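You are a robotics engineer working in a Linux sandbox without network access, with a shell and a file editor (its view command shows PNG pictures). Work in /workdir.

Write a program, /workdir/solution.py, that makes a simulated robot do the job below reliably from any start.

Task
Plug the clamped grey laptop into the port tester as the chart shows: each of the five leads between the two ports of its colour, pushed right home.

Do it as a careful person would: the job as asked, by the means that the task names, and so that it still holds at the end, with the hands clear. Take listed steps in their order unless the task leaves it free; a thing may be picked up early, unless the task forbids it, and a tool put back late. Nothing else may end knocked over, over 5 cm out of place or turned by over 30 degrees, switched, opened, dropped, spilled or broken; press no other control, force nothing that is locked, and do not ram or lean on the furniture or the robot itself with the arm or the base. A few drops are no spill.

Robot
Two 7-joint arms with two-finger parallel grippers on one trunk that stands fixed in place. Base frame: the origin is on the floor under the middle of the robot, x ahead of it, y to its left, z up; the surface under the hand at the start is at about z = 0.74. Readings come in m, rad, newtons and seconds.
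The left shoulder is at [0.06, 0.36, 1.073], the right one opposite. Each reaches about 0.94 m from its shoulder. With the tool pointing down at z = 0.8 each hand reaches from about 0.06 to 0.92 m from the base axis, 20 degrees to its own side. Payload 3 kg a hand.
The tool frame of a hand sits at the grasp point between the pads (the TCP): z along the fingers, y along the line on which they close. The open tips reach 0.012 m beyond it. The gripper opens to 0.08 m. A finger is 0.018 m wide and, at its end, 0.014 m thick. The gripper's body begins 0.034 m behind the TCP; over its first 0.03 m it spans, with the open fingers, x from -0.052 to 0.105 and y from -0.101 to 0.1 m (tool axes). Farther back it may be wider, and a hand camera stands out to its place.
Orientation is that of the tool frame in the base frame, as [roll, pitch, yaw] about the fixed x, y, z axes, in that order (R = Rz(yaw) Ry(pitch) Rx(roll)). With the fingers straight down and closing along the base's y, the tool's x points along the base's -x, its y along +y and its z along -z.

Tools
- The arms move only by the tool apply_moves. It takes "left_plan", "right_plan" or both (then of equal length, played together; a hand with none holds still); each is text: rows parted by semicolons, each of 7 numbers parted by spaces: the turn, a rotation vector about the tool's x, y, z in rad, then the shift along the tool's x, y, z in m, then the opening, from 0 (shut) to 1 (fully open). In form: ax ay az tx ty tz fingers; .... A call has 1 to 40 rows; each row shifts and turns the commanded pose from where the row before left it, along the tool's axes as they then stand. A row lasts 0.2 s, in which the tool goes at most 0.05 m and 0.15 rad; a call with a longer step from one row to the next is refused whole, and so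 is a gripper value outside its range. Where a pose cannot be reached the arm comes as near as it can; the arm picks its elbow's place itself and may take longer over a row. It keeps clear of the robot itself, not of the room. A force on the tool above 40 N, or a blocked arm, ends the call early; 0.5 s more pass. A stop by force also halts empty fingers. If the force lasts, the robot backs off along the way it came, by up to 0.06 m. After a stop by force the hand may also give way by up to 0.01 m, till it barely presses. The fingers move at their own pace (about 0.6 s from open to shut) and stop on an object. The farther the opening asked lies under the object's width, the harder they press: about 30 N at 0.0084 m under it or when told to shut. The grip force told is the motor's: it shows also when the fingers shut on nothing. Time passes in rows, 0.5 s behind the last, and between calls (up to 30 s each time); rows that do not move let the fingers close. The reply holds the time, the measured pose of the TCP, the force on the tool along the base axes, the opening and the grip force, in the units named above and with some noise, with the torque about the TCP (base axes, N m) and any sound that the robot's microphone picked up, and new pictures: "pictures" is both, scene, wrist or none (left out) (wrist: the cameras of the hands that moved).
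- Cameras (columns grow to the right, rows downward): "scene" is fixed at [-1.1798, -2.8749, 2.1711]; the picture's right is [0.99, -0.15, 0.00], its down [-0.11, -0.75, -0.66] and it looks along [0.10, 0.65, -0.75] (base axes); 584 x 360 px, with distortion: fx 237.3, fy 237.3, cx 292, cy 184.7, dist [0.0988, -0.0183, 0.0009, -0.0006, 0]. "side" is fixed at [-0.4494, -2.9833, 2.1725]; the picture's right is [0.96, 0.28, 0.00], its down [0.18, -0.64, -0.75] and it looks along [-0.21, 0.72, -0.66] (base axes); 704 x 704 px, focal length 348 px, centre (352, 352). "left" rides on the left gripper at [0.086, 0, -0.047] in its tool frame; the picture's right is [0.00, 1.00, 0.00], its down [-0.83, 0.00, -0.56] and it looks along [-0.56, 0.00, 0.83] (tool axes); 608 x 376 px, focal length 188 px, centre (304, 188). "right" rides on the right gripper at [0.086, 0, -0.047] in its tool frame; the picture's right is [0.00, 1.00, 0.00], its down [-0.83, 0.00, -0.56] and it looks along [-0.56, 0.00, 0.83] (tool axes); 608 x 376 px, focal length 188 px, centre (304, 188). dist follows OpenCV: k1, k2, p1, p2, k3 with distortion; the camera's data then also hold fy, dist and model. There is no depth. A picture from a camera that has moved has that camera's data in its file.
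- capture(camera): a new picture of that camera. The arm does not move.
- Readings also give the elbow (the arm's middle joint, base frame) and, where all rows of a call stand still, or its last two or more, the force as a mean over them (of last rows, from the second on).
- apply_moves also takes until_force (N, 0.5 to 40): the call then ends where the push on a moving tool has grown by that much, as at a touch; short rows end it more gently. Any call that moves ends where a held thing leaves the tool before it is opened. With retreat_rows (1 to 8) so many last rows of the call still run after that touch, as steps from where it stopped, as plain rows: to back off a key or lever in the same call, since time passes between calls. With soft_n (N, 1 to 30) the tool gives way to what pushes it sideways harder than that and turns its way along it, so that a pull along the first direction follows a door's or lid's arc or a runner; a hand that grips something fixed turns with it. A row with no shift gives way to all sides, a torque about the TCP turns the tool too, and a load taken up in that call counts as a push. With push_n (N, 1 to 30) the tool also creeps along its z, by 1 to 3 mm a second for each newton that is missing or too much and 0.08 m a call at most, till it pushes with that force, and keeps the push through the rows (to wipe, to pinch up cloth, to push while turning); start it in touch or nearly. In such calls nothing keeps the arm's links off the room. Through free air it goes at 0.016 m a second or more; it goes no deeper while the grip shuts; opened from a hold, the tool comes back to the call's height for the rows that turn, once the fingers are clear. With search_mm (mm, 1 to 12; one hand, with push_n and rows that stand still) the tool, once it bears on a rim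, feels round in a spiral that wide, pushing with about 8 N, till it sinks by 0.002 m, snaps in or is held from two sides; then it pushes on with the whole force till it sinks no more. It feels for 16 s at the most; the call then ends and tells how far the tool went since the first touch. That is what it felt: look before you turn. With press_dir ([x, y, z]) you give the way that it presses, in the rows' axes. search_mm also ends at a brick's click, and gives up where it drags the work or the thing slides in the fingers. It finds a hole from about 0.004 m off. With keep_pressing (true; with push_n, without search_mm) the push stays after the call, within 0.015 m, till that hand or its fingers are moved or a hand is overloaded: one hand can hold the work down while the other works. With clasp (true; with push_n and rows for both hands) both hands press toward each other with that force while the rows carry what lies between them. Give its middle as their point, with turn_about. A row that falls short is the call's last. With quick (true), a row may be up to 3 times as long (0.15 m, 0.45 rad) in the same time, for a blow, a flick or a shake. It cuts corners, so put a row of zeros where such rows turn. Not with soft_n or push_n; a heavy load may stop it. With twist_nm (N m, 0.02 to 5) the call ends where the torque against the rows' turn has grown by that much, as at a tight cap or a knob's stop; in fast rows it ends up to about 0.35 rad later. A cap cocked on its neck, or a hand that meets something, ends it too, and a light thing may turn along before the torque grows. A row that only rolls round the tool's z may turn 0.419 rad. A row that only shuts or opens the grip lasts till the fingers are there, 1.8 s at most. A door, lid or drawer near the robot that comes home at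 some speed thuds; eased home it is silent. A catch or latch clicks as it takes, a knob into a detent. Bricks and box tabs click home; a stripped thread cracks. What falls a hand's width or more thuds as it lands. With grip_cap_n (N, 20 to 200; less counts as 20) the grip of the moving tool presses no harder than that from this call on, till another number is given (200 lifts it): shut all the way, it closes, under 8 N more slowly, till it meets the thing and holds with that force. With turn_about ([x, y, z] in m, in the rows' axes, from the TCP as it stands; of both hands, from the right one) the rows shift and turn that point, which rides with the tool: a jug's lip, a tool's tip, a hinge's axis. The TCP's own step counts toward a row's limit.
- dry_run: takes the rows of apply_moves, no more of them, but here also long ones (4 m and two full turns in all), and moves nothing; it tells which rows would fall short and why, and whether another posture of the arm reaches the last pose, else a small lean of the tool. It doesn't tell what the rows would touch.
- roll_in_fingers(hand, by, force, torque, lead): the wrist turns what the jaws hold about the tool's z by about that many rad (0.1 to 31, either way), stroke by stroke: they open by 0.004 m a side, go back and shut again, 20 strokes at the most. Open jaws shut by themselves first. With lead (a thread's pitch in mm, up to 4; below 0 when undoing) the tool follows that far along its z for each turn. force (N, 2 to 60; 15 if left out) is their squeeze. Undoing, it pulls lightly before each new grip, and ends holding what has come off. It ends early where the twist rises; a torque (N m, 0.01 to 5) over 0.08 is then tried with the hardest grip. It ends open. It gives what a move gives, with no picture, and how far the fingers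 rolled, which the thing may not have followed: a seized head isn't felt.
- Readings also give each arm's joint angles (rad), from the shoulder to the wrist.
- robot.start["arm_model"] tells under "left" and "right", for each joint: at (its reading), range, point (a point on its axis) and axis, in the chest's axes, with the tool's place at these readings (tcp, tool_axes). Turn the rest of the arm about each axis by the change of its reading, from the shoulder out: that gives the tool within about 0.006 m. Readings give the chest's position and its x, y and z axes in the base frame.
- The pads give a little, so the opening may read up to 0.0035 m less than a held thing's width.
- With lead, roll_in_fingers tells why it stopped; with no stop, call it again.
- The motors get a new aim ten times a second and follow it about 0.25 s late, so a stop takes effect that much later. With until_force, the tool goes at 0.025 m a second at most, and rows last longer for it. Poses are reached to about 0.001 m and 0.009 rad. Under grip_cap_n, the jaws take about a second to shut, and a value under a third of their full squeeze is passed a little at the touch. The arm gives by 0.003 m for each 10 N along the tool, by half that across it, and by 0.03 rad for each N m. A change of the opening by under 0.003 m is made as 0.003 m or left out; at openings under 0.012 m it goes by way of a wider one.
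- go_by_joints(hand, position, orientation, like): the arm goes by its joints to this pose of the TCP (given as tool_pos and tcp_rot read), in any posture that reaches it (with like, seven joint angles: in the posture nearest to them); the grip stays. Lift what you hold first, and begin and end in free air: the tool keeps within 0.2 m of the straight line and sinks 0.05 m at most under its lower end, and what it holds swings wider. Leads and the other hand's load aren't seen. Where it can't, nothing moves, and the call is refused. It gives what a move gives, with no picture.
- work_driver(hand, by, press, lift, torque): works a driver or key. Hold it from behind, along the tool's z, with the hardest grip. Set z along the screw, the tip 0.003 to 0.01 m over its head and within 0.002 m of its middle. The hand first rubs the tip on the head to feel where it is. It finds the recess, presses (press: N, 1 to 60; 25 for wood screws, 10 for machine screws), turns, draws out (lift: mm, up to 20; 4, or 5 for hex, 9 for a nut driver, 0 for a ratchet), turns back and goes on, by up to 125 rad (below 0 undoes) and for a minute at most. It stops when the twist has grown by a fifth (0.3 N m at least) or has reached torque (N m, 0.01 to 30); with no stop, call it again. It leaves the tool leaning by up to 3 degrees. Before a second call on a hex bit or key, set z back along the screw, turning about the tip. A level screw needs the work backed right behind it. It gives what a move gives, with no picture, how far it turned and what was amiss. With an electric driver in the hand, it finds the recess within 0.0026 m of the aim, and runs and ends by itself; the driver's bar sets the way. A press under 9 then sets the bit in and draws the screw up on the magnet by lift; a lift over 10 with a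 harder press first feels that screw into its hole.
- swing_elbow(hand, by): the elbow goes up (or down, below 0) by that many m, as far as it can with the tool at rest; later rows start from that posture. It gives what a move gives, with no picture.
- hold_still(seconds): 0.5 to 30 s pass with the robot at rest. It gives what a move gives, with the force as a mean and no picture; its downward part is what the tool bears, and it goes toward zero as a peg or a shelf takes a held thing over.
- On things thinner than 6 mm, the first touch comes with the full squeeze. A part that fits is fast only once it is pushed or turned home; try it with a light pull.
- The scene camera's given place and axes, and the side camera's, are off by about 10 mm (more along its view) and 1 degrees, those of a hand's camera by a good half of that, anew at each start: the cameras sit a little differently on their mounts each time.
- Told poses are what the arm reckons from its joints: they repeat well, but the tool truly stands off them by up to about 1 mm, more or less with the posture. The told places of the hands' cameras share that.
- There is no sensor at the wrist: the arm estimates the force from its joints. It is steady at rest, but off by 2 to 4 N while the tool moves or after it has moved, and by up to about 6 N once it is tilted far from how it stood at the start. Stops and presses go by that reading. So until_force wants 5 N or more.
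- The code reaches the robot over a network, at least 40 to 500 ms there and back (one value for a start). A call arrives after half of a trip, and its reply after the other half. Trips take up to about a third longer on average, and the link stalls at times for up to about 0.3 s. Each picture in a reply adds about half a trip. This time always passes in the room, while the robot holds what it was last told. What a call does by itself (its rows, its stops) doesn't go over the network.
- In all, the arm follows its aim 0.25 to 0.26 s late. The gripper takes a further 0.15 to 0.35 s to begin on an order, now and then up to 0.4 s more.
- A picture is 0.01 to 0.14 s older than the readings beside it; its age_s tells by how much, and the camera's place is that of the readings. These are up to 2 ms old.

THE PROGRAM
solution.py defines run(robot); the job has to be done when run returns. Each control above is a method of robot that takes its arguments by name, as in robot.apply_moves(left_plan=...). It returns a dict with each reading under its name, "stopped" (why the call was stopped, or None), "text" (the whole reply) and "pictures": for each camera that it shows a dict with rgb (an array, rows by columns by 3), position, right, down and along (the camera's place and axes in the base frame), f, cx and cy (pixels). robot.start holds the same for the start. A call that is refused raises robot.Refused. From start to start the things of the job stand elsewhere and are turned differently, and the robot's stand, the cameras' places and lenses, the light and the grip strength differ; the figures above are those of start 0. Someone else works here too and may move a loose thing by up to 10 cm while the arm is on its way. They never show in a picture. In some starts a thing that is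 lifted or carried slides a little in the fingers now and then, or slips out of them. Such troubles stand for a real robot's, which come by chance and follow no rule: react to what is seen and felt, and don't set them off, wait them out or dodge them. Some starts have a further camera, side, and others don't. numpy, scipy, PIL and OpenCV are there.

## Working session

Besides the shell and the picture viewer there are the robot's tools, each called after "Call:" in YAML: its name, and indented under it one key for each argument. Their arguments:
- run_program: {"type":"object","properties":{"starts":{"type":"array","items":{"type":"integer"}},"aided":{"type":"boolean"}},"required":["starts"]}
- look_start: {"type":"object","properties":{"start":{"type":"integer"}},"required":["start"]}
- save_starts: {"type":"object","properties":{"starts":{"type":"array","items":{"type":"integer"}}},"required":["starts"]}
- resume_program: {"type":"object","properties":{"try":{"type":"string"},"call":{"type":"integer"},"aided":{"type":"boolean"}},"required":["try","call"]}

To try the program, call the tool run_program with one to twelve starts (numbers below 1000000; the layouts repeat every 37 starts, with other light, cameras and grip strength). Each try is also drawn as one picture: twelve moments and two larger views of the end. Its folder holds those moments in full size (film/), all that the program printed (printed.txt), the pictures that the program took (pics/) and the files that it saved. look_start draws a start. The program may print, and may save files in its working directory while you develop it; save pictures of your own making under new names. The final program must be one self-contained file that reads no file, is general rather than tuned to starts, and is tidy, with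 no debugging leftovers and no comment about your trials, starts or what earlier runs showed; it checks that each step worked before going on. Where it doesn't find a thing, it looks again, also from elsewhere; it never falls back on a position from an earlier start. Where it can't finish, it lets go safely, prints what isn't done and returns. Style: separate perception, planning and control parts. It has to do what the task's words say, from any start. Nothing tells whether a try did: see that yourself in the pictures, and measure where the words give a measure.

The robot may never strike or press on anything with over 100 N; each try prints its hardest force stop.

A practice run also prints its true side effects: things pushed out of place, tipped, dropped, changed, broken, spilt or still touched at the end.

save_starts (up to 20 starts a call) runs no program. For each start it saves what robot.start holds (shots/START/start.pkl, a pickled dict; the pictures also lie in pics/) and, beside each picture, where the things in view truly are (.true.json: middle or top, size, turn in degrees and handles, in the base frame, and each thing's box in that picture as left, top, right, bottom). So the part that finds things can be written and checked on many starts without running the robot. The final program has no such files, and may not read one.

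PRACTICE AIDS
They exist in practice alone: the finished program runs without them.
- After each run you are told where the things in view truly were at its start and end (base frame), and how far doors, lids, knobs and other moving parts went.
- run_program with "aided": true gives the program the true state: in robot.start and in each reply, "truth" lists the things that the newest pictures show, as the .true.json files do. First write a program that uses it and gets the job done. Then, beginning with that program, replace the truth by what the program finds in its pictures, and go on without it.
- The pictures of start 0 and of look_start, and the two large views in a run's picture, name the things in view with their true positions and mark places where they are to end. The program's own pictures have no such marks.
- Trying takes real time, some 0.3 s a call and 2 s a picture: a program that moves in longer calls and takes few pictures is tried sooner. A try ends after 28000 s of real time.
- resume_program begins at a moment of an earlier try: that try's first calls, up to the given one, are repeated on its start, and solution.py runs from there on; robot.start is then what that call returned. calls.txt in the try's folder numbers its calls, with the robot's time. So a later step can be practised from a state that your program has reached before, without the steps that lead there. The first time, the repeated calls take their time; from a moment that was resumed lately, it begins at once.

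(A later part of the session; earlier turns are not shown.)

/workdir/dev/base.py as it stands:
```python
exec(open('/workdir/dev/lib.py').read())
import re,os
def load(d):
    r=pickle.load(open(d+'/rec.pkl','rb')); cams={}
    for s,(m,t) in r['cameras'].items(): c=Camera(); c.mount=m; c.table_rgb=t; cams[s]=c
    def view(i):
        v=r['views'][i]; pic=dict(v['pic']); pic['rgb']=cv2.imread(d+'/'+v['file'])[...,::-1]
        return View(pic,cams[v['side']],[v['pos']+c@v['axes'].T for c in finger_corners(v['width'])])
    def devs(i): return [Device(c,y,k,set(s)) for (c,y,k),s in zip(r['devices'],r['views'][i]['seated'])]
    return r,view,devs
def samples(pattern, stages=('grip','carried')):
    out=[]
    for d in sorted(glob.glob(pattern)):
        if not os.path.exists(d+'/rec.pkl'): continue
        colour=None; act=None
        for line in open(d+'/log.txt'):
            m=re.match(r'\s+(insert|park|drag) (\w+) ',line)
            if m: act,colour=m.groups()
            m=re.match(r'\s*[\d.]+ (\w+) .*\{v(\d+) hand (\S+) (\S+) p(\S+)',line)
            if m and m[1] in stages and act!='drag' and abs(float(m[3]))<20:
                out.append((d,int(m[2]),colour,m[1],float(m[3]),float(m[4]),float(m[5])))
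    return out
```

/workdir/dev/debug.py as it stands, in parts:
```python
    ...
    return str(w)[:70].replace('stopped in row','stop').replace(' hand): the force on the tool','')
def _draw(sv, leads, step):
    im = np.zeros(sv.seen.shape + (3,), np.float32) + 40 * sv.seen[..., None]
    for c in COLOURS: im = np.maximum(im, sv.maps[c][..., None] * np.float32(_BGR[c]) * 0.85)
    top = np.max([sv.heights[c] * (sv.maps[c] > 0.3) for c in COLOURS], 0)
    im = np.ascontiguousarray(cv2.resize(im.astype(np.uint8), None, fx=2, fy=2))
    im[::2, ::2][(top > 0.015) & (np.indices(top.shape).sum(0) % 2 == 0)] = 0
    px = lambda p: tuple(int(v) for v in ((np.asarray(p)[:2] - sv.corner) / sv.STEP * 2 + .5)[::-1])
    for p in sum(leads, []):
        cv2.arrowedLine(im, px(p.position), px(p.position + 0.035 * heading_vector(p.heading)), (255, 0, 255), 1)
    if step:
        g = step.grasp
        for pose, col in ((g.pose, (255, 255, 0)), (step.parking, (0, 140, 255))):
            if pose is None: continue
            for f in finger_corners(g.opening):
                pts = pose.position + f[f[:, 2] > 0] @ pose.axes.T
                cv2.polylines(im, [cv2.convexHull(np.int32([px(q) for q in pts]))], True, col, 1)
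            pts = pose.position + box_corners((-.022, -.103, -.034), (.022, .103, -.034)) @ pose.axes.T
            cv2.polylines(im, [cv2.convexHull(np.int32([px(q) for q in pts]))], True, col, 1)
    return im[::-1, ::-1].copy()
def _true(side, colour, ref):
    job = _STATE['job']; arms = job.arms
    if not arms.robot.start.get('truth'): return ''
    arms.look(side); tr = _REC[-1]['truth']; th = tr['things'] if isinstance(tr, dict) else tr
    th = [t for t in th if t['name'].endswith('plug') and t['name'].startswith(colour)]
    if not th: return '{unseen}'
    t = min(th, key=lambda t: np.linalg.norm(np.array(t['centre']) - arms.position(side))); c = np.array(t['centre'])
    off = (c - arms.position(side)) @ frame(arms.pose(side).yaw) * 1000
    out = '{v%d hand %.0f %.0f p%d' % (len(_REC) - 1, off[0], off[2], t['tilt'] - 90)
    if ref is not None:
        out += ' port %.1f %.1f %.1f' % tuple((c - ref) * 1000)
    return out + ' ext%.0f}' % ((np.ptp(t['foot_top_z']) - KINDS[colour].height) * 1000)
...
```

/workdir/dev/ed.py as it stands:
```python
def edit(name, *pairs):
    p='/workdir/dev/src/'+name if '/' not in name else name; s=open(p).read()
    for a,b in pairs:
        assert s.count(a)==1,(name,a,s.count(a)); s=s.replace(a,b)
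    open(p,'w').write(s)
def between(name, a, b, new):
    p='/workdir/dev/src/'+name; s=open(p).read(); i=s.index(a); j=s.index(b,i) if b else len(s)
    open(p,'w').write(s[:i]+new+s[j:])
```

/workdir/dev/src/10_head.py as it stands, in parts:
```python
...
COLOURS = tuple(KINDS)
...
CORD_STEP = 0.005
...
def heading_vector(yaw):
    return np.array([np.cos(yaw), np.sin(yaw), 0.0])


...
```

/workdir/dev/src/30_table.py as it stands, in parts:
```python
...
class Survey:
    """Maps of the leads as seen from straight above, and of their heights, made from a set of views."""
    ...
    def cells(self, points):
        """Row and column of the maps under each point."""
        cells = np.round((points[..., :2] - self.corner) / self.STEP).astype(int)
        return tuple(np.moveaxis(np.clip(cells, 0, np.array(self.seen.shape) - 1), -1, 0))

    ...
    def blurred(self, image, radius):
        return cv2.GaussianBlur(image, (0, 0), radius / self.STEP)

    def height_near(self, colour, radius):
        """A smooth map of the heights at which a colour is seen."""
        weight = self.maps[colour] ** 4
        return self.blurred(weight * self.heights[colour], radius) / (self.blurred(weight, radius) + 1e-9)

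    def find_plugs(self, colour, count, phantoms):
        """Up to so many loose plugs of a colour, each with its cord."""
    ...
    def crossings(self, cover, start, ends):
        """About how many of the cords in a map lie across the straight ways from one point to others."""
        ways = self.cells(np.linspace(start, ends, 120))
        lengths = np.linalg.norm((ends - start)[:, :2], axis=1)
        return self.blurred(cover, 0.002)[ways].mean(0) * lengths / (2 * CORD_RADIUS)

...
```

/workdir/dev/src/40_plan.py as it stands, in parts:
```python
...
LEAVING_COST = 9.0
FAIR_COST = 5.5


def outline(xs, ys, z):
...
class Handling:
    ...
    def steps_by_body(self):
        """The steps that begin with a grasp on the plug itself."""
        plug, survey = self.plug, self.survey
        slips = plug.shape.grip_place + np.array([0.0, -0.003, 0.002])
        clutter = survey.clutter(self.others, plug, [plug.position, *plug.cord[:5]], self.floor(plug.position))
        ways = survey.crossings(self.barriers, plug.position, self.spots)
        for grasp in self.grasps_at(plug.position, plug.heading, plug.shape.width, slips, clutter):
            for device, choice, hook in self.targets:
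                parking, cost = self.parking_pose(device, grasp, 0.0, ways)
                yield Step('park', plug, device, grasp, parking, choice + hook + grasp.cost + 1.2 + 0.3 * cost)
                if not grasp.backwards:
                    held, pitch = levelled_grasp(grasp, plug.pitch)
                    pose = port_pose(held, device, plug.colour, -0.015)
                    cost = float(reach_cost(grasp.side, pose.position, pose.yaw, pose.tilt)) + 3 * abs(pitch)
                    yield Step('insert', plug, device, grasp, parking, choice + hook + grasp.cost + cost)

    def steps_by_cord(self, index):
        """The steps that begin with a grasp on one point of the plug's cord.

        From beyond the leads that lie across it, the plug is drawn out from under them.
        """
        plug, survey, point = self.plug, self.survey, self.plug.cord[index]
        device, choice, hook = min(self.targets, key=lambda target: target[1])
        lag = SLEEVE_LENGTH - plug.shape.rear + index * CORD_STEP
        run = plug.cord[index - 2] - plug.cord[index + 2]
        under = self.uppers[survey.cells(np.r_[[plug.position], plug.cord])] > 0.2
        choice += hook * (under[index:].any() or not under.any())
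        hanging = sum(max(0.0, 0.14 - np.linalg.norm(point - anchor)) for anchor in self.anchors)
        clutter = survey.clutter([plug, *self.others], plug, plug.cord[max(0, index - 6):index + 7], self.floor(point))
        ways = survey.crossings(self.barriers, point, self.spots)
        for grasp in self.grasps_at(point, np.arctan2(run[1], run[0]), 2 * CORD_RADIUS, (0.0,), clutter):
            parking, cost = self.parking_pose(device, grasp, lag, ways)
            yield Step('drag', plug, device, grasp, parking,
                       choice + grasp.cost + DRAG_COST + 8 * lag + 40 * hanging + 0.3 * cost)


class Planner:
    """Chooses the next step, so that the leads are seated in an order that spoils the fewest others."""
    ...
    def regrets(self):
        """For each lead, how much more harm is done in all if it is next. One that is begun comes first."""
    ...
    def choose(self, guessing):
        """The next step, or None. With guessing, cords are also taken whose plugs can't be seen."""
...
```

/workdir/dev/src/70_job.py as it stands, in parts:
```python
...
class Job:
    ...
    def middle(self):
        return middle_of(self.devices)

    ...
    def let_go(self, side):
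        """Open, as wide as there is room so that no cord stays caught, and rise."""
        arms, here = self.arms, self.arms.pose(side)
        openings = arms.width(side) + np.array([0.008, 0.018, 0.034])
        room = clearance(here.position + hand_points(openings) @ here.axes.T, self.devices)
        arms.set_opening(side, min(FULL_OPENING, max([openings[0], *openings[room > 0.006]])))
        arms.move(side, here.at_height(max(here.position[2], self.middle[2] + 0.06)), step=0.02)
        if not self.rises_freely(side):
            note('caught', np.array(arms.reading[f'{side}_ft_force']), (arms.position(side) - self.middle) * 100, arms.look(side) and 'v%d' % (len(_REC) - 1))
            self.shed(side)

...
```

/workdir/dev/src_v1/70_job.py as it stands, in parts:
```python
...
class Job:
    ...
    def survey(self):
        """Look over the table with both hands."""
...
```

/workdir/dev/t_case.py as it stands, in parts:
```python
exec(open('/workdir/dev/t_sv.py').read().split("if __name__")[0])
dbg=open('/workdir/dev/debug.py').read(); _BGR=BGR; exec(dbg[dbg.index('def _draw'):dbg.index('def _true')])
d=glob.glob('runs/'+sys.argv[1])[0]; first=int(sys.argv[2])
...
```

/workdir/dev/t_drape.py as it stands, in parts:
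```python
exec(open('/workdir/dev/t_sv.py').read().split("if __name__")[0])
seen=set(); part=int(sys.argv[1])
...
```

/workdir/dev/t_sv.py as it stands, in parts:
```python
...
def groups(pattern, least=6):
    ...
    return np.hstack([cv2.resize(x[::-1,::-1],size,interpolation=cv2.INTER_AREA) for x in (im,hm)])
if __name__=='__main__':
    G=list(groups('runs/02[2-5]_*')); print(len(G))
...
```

View /workdir/view/a.png

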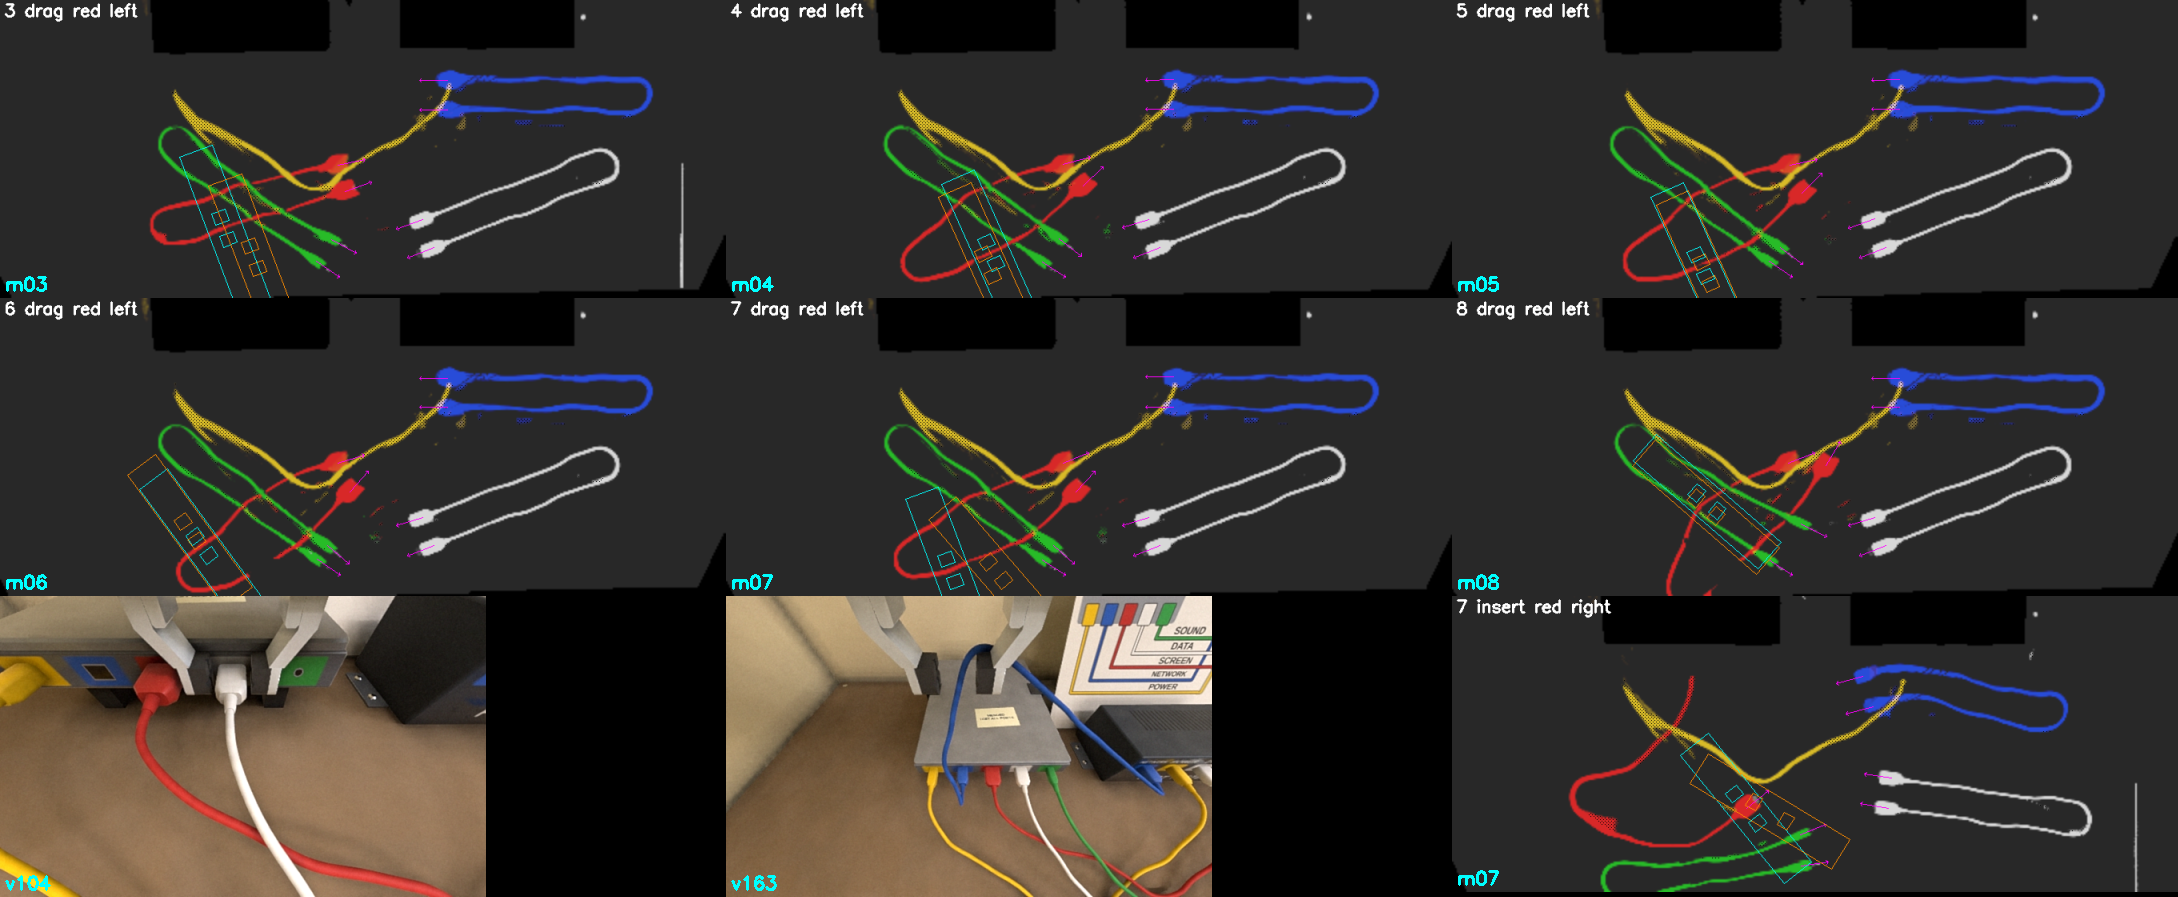

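```bash
cd /workdir; cat > /tmp/e5.py <<'EOF'
exec(open('/workdir/dev/ed.py').read())
edit('40_plan.py',
 ("""        choice += hook * (under[index:].any() or not under.any())
""","""        needed = np.inf if under[index:].any() or not under.any() else 0.04 + np.flatnonzero(under)[-1] * CORD_STEP
        pulled = np.linalg.norm(self.spots - plug.position, axis=1) - lag
"""),
 ("""        ways = survey.crossings(self.barriers, point, self.spots)
""","""        ways = (survey.crossings(self.barriers, point, self.spots) + 100 * np.maximum(0.04 - pulled, 0)
                + hook / PARKING_SHARE * (pulled < needed))
"""),
 ("grasp.cost + 1.2 + 0.3 * cost)","grasp.cost + 1.2 + PARKING_SHARE * cost)"),
 ("40 * hanging + 0.3 * cost)","40 * hanging + PARKING_SHARE * cost)"),
 ("FAIR_COST = 5.5\n","FAIR_COST = 5.5\nPARKING_SHARE = 0.3\n"))
edit('70_job.py',("self.middle[2] + 0.06)), step=0.02)","self.middle[2] + 0.072)), step=0.02)"))
EOF
python3 /tmp/e5.py; cat > dev/t_cases.py <<'EOF'
exec(open('/workdir/dev/t_sv.py').read().split("if __name__")[0])
dbg=open('/workdir/dev/debug.py').read(); _BGR=BGR; exec(dbg[dbg.index('def _draw'):dbg.index('def _true')])
out=[]
for a in sys.argv[1:]:
    name,first=a.split(':'); d='runs/'+name.replace('_','_start'); first=int(first)
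    g=[g for _,g in groups(d) if g[0]<=first<=g[-1]+1][0]
    r,view,devs=load(d); D=devs(g[0]); sv=Survey([view(i) for i in g],D)
    wanted=Counter(c for c in COLOURS for x in D if c not in x.seated)
    leads={c:sv.find_plugs(c,n,[]) for c,n in wanted.items()}; unseen=wanted-Counter(p.colour for v in leads.values() for p in v)
    P=Planner(sv,leads,unseen,D,[]); s=P.choose(True)
    print(a,dict(unseen),{k:v for k,v in P.uppers.items() if v},{c:round(float(v),1) for c,v in P.regrets().items()})
    if s: print('   ',s.action,s.plug.colour,s.plug.hidden,round(s.grasp.cost,1),round(s.cost,1))
    out.append(cv2.resize(_draw(sv,list(leads.values()),s),(700,288),interpolation=cv2.INTER_AREA))
out+=[out[0]*0]*(-len(out)%2)
cv2.imwrite('view/a.png',np.vstack([np.hstack(out[i:i+2]) for i in range(0,len(out),2)]))
EOF
python3 dev/t_cases.py 033_31:38 033_31:52 033_28:38 033_28:55 033_23:60 033_25:62 033_34:77 032_1:119
```

```text
033_31:38 {} {'blue': {'yellow': 0.3}, 'red': {'yellow': 0.3, 'green': 1.0}, 'green': {'yellow': 0.3, 'red': 1.0}} {'blue': 2.3, 'red': 0.0, 'white': 23.5, 'green': 12.4}
    drag red False 0.0 4.9
033_31:52 {} {'blue': {'yellow': 0.3}, 'red': {'yellow': 0.3, 'green': 1.0}, 'green': {'red': 1.0}} {'blue': 1.9, 'red': 0.0, 'white': 23.5, 'green': 12.9}
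    drag red False 0.0 4.0
033_28:38 {} {'blue': {'yellow': 0.3}, 'red': {'yellow': 0.3}} {'blue': 1.8, 'red': 0.0, 'white': 18.6, 'green': 14.1}
    drag red False 0.4 5.4
033_28:55 {} {'blue': {'yellow': 0.3}} {'blue': 9.0, 'red': 0.0, 'white': 21.8, 'green': 28.8}
    drag red False 0.1 3.7
033_23:60 {'red': 1} {'yellow': {'blue': 0.3, 'red': 1.0}, 'red': {'blue': 0.3}} {'yellow': 13.9, 'red': 0.0, 'white': 15.0, 'green': 12.9}
    drag red True 0.1 5.6
033_25:62 {} {'red': {'yellow': 0.3}} {'blue': 5.7, 'red': 0.0, 'green': 7.0}
    drag red False 0.1 3.3
033_34:77 {} {'red': {'yellow': 0.3, 'blue': 0.3, 'green': 1.0}, 'green': {'red': 1.0}} {'red': 0.0, 'white': 11.5, 'green': 10.2}
    drag red False 2.8 6.2
032_1:119 {} {'red': {'yellow': 0.3, 'blue': 0.3}, 'white': {'yellow': 0.3, 'blue': 0.3}} {'red': 9.0, 'white': 0.0, 'green': 9.0}
    drag white False 0.0 5.5
```

View /workdir/view/a.png

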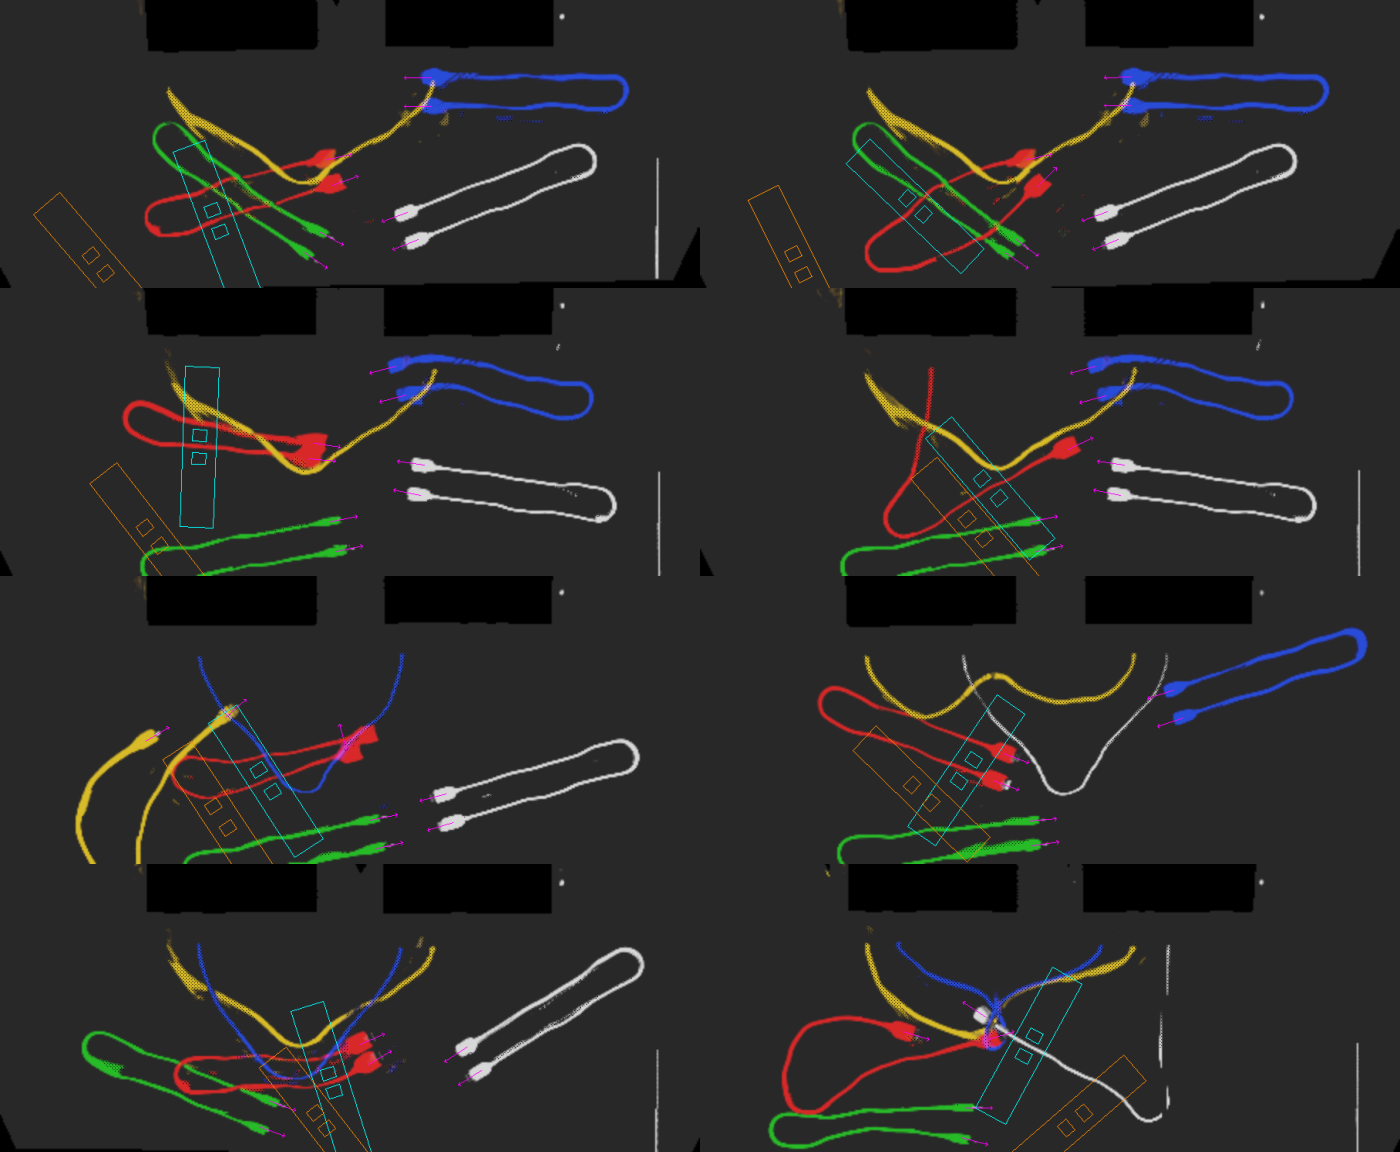

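```bash
cd /workdir; cat > /tmp/t.py <<'EOF'
exec(open('/workdir/dev/t_sv.py').read().split("if __name__")[0])
def score(self,upper,lower,lo,hi,agg):
    cover, below = self.maps[upper], self.maps[lower]
    rise = self.height_near(upper, 0.004) - self.height_near(lower, 0.004)
    air=np.sum((np.minimum(cover, below) > 0.5) & (rise > 0.005))
    near = (self.blurred(below, 0.005) > 0.08) & (cover > below + 0.1) & (rise > -0.004)
    rays = np.array([np.outer(np.arange(lo, hi, 0.002), heading_vector(way)) for way in np.radians(np.arange(0, 180, 10))])
    sides = [agg(below[self.cells(self.grid[near][:, None, None] + sign * rays)],-1) for sign in (1, -1)]
    return air,round(float(np.max(np.minimum(*sides) * (cover - below)[near][:, None],initial=0)),2)
for a in sys.argv[1:]:
    name,first=a.split(':'); d='runs/'+name.replace('_','_start'); first=int(first)
    g=[g for _,g in groups(d) if g[0]<=first<=g[-1]+1][0]
    r,view,devs=load(d); D=devs(g[0]); sv=Survey([view(i) for i in g],D); out=[]
    for u,l in itertools.permutations(COLOURS,2):
        s=score(sv,u,l,0.006,0.0141,np.mean); s2=score(sv,u,l,0.008,0.0181,np.min)
        if s[0]>1 or s[1]>0.25: out.append('%s/%s air%d %.2f %.2f'%(u[0],l[0],s[0],s[1],s2[1]))
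    print(a,' | '.join(out),flush=True)
EOF
(OMP_NUM_THREADS=1 python3 /tmp/t.py 033_31:14 033_31:52 033_34:14 033_34:77 032_13:14 >/tmp/o1 & OMP_NUM_THREADS=1 python3 /tmp/t.py 032_32:14 033_29:14 032_26:14 032_9:14 033_33:14 > /tmp/o2; wait); cat /tmp/o1 /tmp/o2; python3 - <<'EOF'
import cv2,numpy as np
fs=['033_start31/v012','033_start34/v012','032_start13/v012','032_start32/v012','033_start29/v012','032_start26/v012','032_start9/v012','033_start33/v012']
ims=[np.clip(cv2.imread('/workdir/runs/'+f+'.png')[::-1,::-1]*1.4,0,255).astype(np.uint8)[90:,100:] for f in fs]+[np.zeros((286,508,3),np.uint8)]
cv2.imwrite('/workdir/view/a.png',np.vstack([np.hstack(ims[i:i+3]) for i in (0,3,6)]))
EOF
```

```text
033_31:14 y/g air14 0.86 0.72 | r/g air35 0.90 0.90 | g/y air0 0.50 0.22 | g/r air7 0.81 0.55
033_31:52 y/b air31 0.81 0.91 | y/r air13 0.96 0.79 | r/y air10 0.26 0.22 | r/g air16 0.84 0.80 | g/r air8 0.88 0.51
033_34:14 r/g air0 0.97 0.99 | g/r air0 0.51 0.50
033_34:77 y/b air1 0.29 0.08 | y/r air8 0.21 0.11 | b/y air3 0.90 0.96 | b/r air6 0.72 0.67 | r/b air16 0.36 0.05 | r/g air1 1.00 1.00 | g/r air0 0.52 0.50
032_13:14 y/r air0 0.28 0.28 | r/g air17 0.22 0.08 | w/r air4 0.11 0.00 | g/r air10 1.00 1.00
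032_32:14 y/r air4 0.91 0.61 | y/g air2 0.97 1.00 | r/y air1 0.54 0.17 | w/r air0 0.27 0.00 | g/y air0 1.00 0.37
033_29:14 y/r air140 0.87 0.55 | b/w air19 0.87 0.52 | r/y air3 0.92 0.99 | w/b air0 0.90 1.00 | w/r air0 0.32 0.01
032_26:14 r/g air4 0.54 0.32 | g/r air0 0.79 0.48
032_9:14 y/r air13 0.00 0.00
033_33:14 y/g air0 0.44 0.13 | b/w air20 0.00 0.00 | r/g air0 0.98 0.96 | w/r air12 0.33 0.15 | g/r air0 0.98 0.87
```

View /workdir/view/a.png

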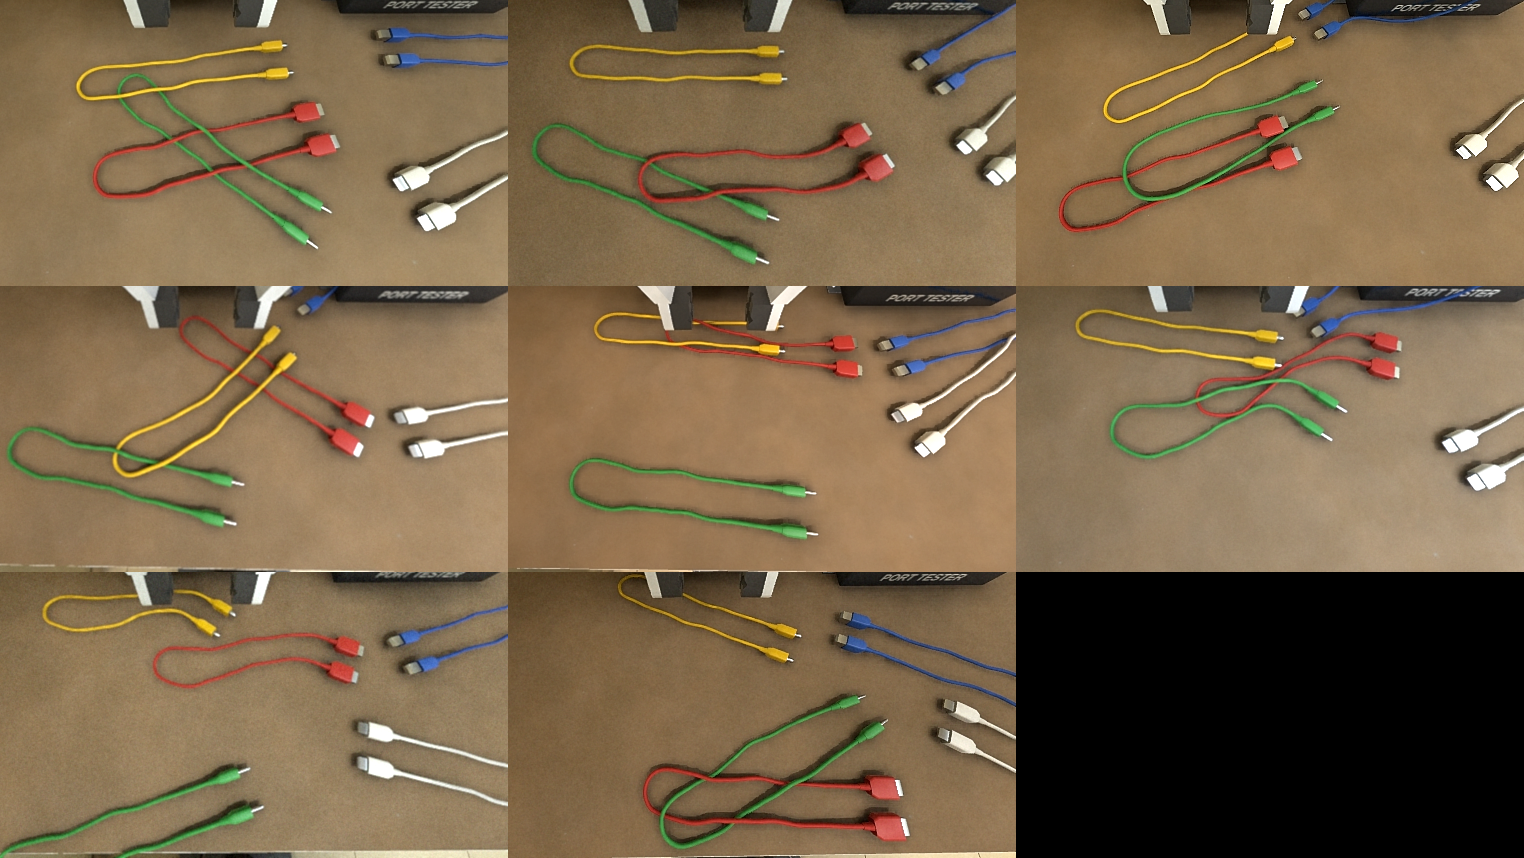

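```bash
cd /workdir/dev; wc -l src/*.py debug.py; cat build.sh; cat src/10_head.py src/20_view.py
```

```text
  136 src/10_head.py
  261 src/20_view.py
  343 src/30_table.py
  382 src/40_plan.py
  132 src/60_arm.py
  160 src/65_port.py
  383 src/70_job.py
  114 debug.py
 1911 total
#!/bin/bash
# usage: build.sh [extra files...]
cd /workdir; cat dev/src/*.py "$@" > solution.py; python3 -c "import ast;ast.parse(open('solution.py').read())"
"""Plug the laptop into the port tester: five leads, each between the two ports of its colour.

The two rows of ports are found with the hand cameras, which are calibrated on them. Then, plug by
plug, the table is surveyed, a grasp is planned, and the plug is picked up and pushed home until it
snaps. Plugs that can't be taken as they lie are first moved to a better place.
"""
import itertools
from collections import Counter
from dataclasses import dataclass, field, replace

import cv2
import numpy as np
from scipy.optimize import least_squares, linear_sum_assignment, minimize
from scipy.spatial.transform import Rotation

# ----------------------------------------------------------------------------------------------
# Dimensions of the things and of the hand (m)
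# ----------------------------------------------------------------------------------------------


@dataclass(frozen=True)
class Kind:
    """One sort of plug. Lengths run along its axis from the middle of the whole plug."""
    width: float
    height: float
    rear: float
    front: float
    tip: float
    hole: tuple
    round_nose: bool

    @property
    def on_side(self):
        return replace(self, width=self.height, height=self.width, hole=self.hole[::-1])

    def lies_flat(self, held_width):
        """Whether a plug that is so wide in the fingers is rolled the right way for its port."""
        return self.round_nose or -(self.width - self.height) / 2 < held_width - self.width < 0.0013

    @property
    def grip_place(self):
        """Where along it to hold the plug, so that the fingers stay off the face when it is home."""
        return min(-0.0005, self.front - FINGER_WIDTH / 2 - 0.0045)


KINDS = {
    'yellow': Kind(0.012, 0.011, -0.013, 0.014, 0.023, (0.0065, 0.0065), True),
    'blue': Kind(0.015, 0.014, -0.0135, 0.0115, 0.023, (0.0125, 0.009), False),
    'red': Kind(0.021, 0.011, -0.013, 0.014, 0.0225, (0.015, 0.0055), False),
    'white': Kind(0.017, 0.010, -0.0125, 0.0145, 0.0225, (0.013, 0.0055), False),
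    'green': Kind(0.010, 0.010, -0.015, 0.010, 0.0235, (0.0045, 0.0045), True),
}
COLOURS = tuple(KINDS)
SLEEVE_LENGTH = 0.010
CORD_RADIUS = 0.0021
CORD_LENGTH = 0.44

NOMINAL_TABLE_Z = 0.74
PORT_HEIGHT = 0.051
PORT_PITCH = 0.042
PLATE_SIZE = (0.031, 0.020)
DEVICE_HALF_WIDTH = 0.108
DEVICE_DEPTH = 0.12
DEVICE_TOP = 0.028
TABLE_DEPTH = 0.31
TABLE_MARGIN = 0.30
CORD_STEP = 0.005
PHANTOM_QUALITY = 0.45
PLUG_QUALITY = 0.62
CERTAIN_QUALITY = 0.88

SIDES = ('left', 'right')
OTHER = {'left': 'right', 'right': 'left'}
OUTWARD = {'left': 1, 'right': -1}
SHOULDERS = {'left': np.array([0.06, 0.36, 1.073]), 'right': np.array([0.06, -0.36, 1.073])}
FULL_OPENING = 0.08
FINGER_TIP = 0.012
FINGER_WIDTH = 0.018
FINGER_THICKNESS = 0.0145
GRIP_GIVE = 0.0008
UP = np.array([0.0, 0.0, 1.0])
FINGERS_DOWN = np.diag([-1.0, 1.0, -1.0])


def heading_vector(yaw):
    return np.array([np.cos(yaw), np.sin(yaw), 0.0])


def wrap(angle):
    return (angle + np.pi) % (2 * np.pi) - np.pi


def frame(yaw, pitch=0.0, roll=0.0):
    """Axes of a thing that points along yaw, nose up by pitch."""
    (cos_yaw, cos_pitch, cos_roll), (sin_yaw, sin_pitch, sin_roll) = np.cos([yaw, pitch, roll]), np.sin([yaw, pitch, roll])
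    ahead = np.array([cos_yaw * cos_pitch, sin_yaw * cos_pitch, sin_pitch])
    left = np.array([-sin_yaw, cos_yaw, 0.0])
    above = np.array([-cos_yaw * sin_pitch, -sin_yaw * sin_pitch, cos_pitch])
    return np.array([ahead, cos_roll * left + sin_roll * above, cos_roll * above - sin_roll * left]).T


def box_corners(low, high):
    return np.array(list(itertools.product(*zip(low, high))))


@dataclass(frozen=True)
class Pose:
    """A hand with its fingers down and its camera looking along yaw.

    The tips are swung ahead by tilt, and then to the left by roll.
    """
    position: np.ndarray
    yaw: float = 0.0
    tilt: float = 0.0
    roll: float = 0.0

    @staticmethod
    def from_axes(position, axes):
        yaw, roll, dip = Rotation.from_matrix(axes @ FINGERS_DOWN).as_euler('ZXY')
        return Pose(position, yaw, -dip, roll)

    @property
    def angles(self):
        return np.array([self.yaw, self.tilt, self.roll])

    @property
    def axes(self):
        return frame(self.yaw, 0.0, self.roll) @ frame(0.0, self.tilt) @ FINGERS_DOWN

    def shifted(self, offset):
        return replace(self, position=self.position + offset)

    def at_height(self, z):
        return self.shifted(UP * (z - self.position[2]))


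# ----------------------------------------------------------------------------------------------
# Perception
# ----------------------------------------------------------------------------------------------

TABLE_TINT = np.float32([0.513, 0.427, 0.333])
CONTRAST = {'yellow': np.float32([1, 1, -1]), 'blue': np.float32([-1, 0, 2]), 'red': np.float32([2, -1, 0]),
            'white': np.float32([1, 1, 1]), 'green': np.float32([-1, 2, 0])}


class Camera:
    """What is learnt about a hand camera: its offset on the mount, and how it renders the table."""

    def __init__(self):
        self.mount = np.zeros(6)
        self.table_rgb = np.array([100.0, 82.0, 60.0], np.float32)


class View:
    """One picture and the geometry that goes with it."""

    def __init__(self, picture, camera, fingers=()):
        self.rgb = np.asarray(picture['rgb'])
        self.camera = camera
        self.fingers = list(fingers)
        self.told_origin = np.asarray(picture['position'], float)
        self.told_axes = np.stack([picture[name] for name in ('right', 'down', 'along')], 1)
        self.focal = picture['f']
        self.centre = np.array([picture['cx'], picture['cy']]) - 0.5
        self.cover_maps = None

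    def pose(self, mount=None):
        mount = self.camera.mount if mount is None else mount
        return (self.told_origin + self.told_axes @ mount[:3],
                self.told_axes @ Rotation.from_rotvec(mount[3:]).as_matrix())

    def project(self, points, mount=None):
        origin, axes = self.pose(mount)
        local = (points - origin) @ axes
        return local[..., :2] / np.maximum(local[..., 2:], 1e-4) * self.focal + self.centre

    def shows(self, points, border=0):
        pixels = self.project(points)
        limit = np.array(self.rgb.shape[1::-1]) - 1 - border
        return np.all((pixels >= border) & (pixels <= limit), axis=-1)

    def sample(self, image, points):
        """Values of an image of this view at a two-dimensional array of points in space."""
        pixels = np.clip(self.project(points), -9, 9999).astype(np.float32)
        return cv2.remap(image, pixels[..., 0], pixels[..., 1], cv2.INTER_LINEAR)

    def pixel_size(self, points):
        """The length that one pixel spans at these points."""
        return np.linalg.norm(points - self.pose()[0], axis=-1) / self.focal

    def unobstructed(self, solids=()):
        """1 at the pixels that show neither the fingers nor one of the solids (sets of corners)."""
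        mask = np.ones(self.rgb.shape[:2], np.float32)
        for corners in [*self.fingers, *solids]:
            outline = cv2.convexHull(np.clip(self.project(corners), -9999, 9999).astype(np.int32))
            cv2.fillConvexPoly(mask, outline, 0)
        return cv2.erode(mask, np.ones((3, 3)))

    def looks_before(self, point):
        """1 at the pixels that show the level of a point nearer to the robot than that point."""
        (origin, axes), (rows, columns) = self.pose(), np.indices(self.rgb.shape[:2])
        rays = np.dstack([columns - self.centre[0], rows - self.centre[1], np.full(rows.shape, self.focal)]) @ axes.T
        return np.float32(rays[..., 0] * (point[2] - origin[2]) > rays[..., 2] * (point[0] - origin[0]))

    def balanced(self):
        """The picture scaled so that white plastic in full light reads 1 in each channel."""
        image = cv2.GaussianBlur(self.rgb.astype(np.float32), (0, 0), 0.6) / self.camera.table_rgb
        level = image.mean(-1)
        like_table = (np.ptp(image, axis=-1) < 0.1 * level) & (level > 0.5) & (level < 1.5)
        exposure = np.median(level[like_table]) if like_table.mean() > 0.03 else 1.0
        return image * TABLE_TINT / exposure

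    def cover(self, colour):
        """For each pixel, how much of it is covered by that colour (0 to 1)."""
        if self.cover_maps is None:
            self.cover_maps = colour_cover(self.balanced())
        return self.cover_maps[colour]

    def cover_by_others(self, colour):
        return np.max([self.cover(other) for other in COLOURS if other != colour], axis=0)


def ramp(value, low, high):
    return np.clip((value - low) / (high - low), 0, 1).astype(np.float32)


def colour_cover(image):
    red, green, blue = np.moveaxis(image, -1, 0)

    def excess(more, less):
        return (more - less) / (more + less + 0.05)

    return {
        'yellow': ramp(excess(green, blue), 0.15, 0.5) * ramp(excess(red, green), -0.08, 0.0),
        'blue': ramp(excess(blue, red), -0.05, 0.38) * ramp(excess(blue, green), 0.0, 0.1)
        * ramp(blue - red, 0.02, 0.08),
        'red': ramp(excess(red, green), 0.12, 0.42),
        'white': ramp(image.min(-1), 0.40, 0.78),
        'green': ramp(excess(green, red), -0.04, 0.28) * ramp(excess(green, blue), 0.10, 0.17),
    }


def level_grid(xs, ys, z):
    x, y = np.meshgrid(xs, ys, indexing='ij')
    return np.stack([x, y, np.full_like(x, z)], -1)


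def measure_table_colour(view):
    """Median colour of the bare table ahead of the robot."""
    points = level_grid(np.arange(0.44, 0.56, 0.005), np.arange(-0.2, 0.3, 0.005), NOMINAL_TABLE_Z)
    return np.median(view.sample(view.rgb, points)[view.shows(points)], axis=0).astype(np.float32)


@dataclass
class Device:
    """A box with a row of five ports in its face. The colours run from right to left."""
    centre: np.ndarray
    yaw: float
    colours: tuple
    seated: set = field(default_factory=set)

    @property
    def axes(self):
        return frame(self.yaw)

    def offset(self, colour):
        return PORT_PITCH * (self.colours.index(colour) - 2)

    def port(self, colour):
        return self.centre + self.axes[:, 1] * self.offset(colour)

    def home(self, colour):
        """Where the middle of a seated plug is."""
        return self.port(colour) - self.axes[:, 0] * KINDS[colour].front

    def face_points(self, middle, half_width, half_height, step):
        across, up = np.meshgrid(np.arange(-half_width, half_width + step / 2, step),
                                 np.arange(-half_height, half_height + step / 2, step))
        return middle + across[..., None] * self.axes[:, 1] + up[..., None] * UP

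    def boxes(self, overhang=0.0):
        """The body, and each seated plug with so much of its cord, as (low, high) in the device's axes."""
        boxes = [((0, -DEVICE_HALF_WIDTH, -PORT_HEIGHT), (DEVICE_DEPTH, DEVICE_HALF_WIDTH, DEVICE_TOP))]
        for colour in self.seated:
            kind, middle = KINDS[colour], self.offset(colour)
            boxes.append(((kind.rear - kind.front - SLEEVE_LENGTH - overhang, middle - kind.width / 2, -kind.height / 2),
                          (0, middle + kind.width / 2, kind.height / 2)))
        return boxes


def middle_of(devices):
    """The point on the table halfway between the rows of ports."""
    return np.mean([device.centre for device in devices], axis=0) - UP * PORT_HEIGHT


def solids_of(devices):
    """The corners of all that stands fixed."""
    return [device.centre + box_corners(*box) @ device.axes.T for device in devices for box in device.boxes()]


def find_port_rows(view):
    """Rough places of the rows of five differently coloured plates in a distant view."""
    step = 0.003
    pitch, wing = round(PORT_PITCH / step), round(0.011 / step)
    points = level_grid(np.arange(0.48, 0.88, step), np.arange(-0.55, 0.6, step),
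                        NOMINAL_TABLE_Z + PORT_HEIGHT)
    slots = []
    for colour in COLOURS:
        cover = view.sample(view.cover(colour), points)

        def beside(cells):
            return np.roll(cover, cells, 1), np.roll(cover, -cells, 1)

        plate = np.minimum(*beside(wing - 1)) - np.maximum(*beside(pitch))
        slots.append([np.roll(plate, (2 - slot) * pitch, 1) for slot in range(5)])
    slots = np.array(slots)
    score = cv2.GaussianBlur((slots.max(0).mean(0) + slots.max(1).mean(0)) / 2, (0, 0), 1.0)
    rows = []
    for _ in range(2):
        i, j = np.unravel_index(score.argmax(), score.shape)
        if score[i, j] < 0.25:
            break
        order = linear_sum_assignment(-slots[:, :, i, j].T)[1]
        rows.append(Device(points[i, j].copy(), 0.0, tuple(COLOURS[k] for k in order)))
        score[:, max(0, j - 5 * pitch):j + 5 * pitch] = 0
    return sorted(rows, key=lambda row: -row.centre[1])


def plate_template(colour, half_width, half_height, step):
    across, up = np.meshgrid(np.arange(-half_width, half_width + step / 2, step),
                             np.arange(-half_height, half_height + step / 2, step))
    kind = KINDS[colour]
    radial = np.hypot if kind.round_nose else np.maximum
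    hole = radial(abs(across) / kind.hole[0], abs(up) / kind.hole[1]) < 0.5
    plate = (abs(across) < PLATE_SIZE[0] / 2) & (abs(up) < PLATE_SIZE[1] / 2)
    return cv2.GaussianBlur((plate & ~hole).astype(np.float32), (0, 0), 0.0007 / step)


def best_shift(view, device, colours, leeway, fine):
    """How far these ports together are seen off their places on the face, and how well they match."""
    step, half = (0.0002, (0.013, 0.008)) if fine else (0.0005, (0.020, 0.013))
    total = 0
    for colour in colours:
        image = view.rgb.astype(np.float32) @ CONTRAST[colour] if fine else view.cover(colour)
        points = device.face_points(device.port(colour), half[0] + leeway, half[1] + leeway, step)
        total = total + cv2.matchTemplate(view.sample(image, points), plate_template(colour, *half, step),
                                          cv2.TM_CCOEFF_NORMED)
    _, quality, _, (column, row) = cv2.minMaxLoc(total / len(colours))
    return (column * step - leeway) * device.axes[:, 1] + (row * step - leeway) * UP, quality


def sight_ports(view, device, leeway):
    """The pixels at which the middles of the ports are seen, as pairs (colour, pixel)."""
    colours = [colour for colour in device.colours if view.shows(device.port(colour), 12)]
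    fine = leeway < 0.005
    groups = [[colour] for colour in colours] if fine else [colours] * (len(colours) > 2)
    sightings = []
    for group in groups:
        shift, quality = best_shift(view, device, group, leeway, fine)
        if quality > (0.8 if fine else 0.4):
            sightings += [(colour, view.project(device.port(colour) + shift)) for colour in group]
    return sightings


def find_depth(view, device):
    """The device, moved toward or away from the robot until its row of ports has the size that it shows."""
    trials = [replace(device, centre=device.centre + (depth, 0, 0)) for depth in np.arange(-0.05, 0.051, 0.01)]
    return max(trials, key=lambda trial: best_shift(view, trial, trial.colours, 0.03, False)[1])


def calibrate(camera, device, views, leeways):
    """Fit the camera's mount and the device's place to the ports in the views.

    Returns the number of sightings that agree with the result.
    """
    agreeing = 0
    for leeway in leeways:
        sightings = [(view, *sighting) for view in views for sighting in sight_ports(view, device, leeway)]
        if len(sightings) < 3:
            return 0

        def misfit(values):
            trial = Device(values[6:9], values[9], device.colours)
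            errors = [view.project(trial.port(colour), values[:6]) - pixel
                      for view, colour, pixel in sightings]
            priors = [values[:3] / 0.006, values[3:6] / 0.012,
                      [(values[8] - NOMINAL_TABLE_Z - PORT_HEIGHT) / 0.002, values[9] / 0.1]]
            return np.concatenate(errors + [0.3 * np.concatenate(priors)])

        fit = least_squares(misfit, np.r_[camera.mount, device.centre, device.yaw],
                            loss='soft_l1', f_scale=0.5, x_scale=0.01)
        camera.mount, device.centre, device.yaw = fit.x[:6], fit.x[6:9], fit.x[9]
        errors = np.linalg.norm(fit.fun[:2 * len(sightings)].reshape(-1, 2), axis=1)
        agreeing = int((errors < 0.8).sum())
    return agreeing
```

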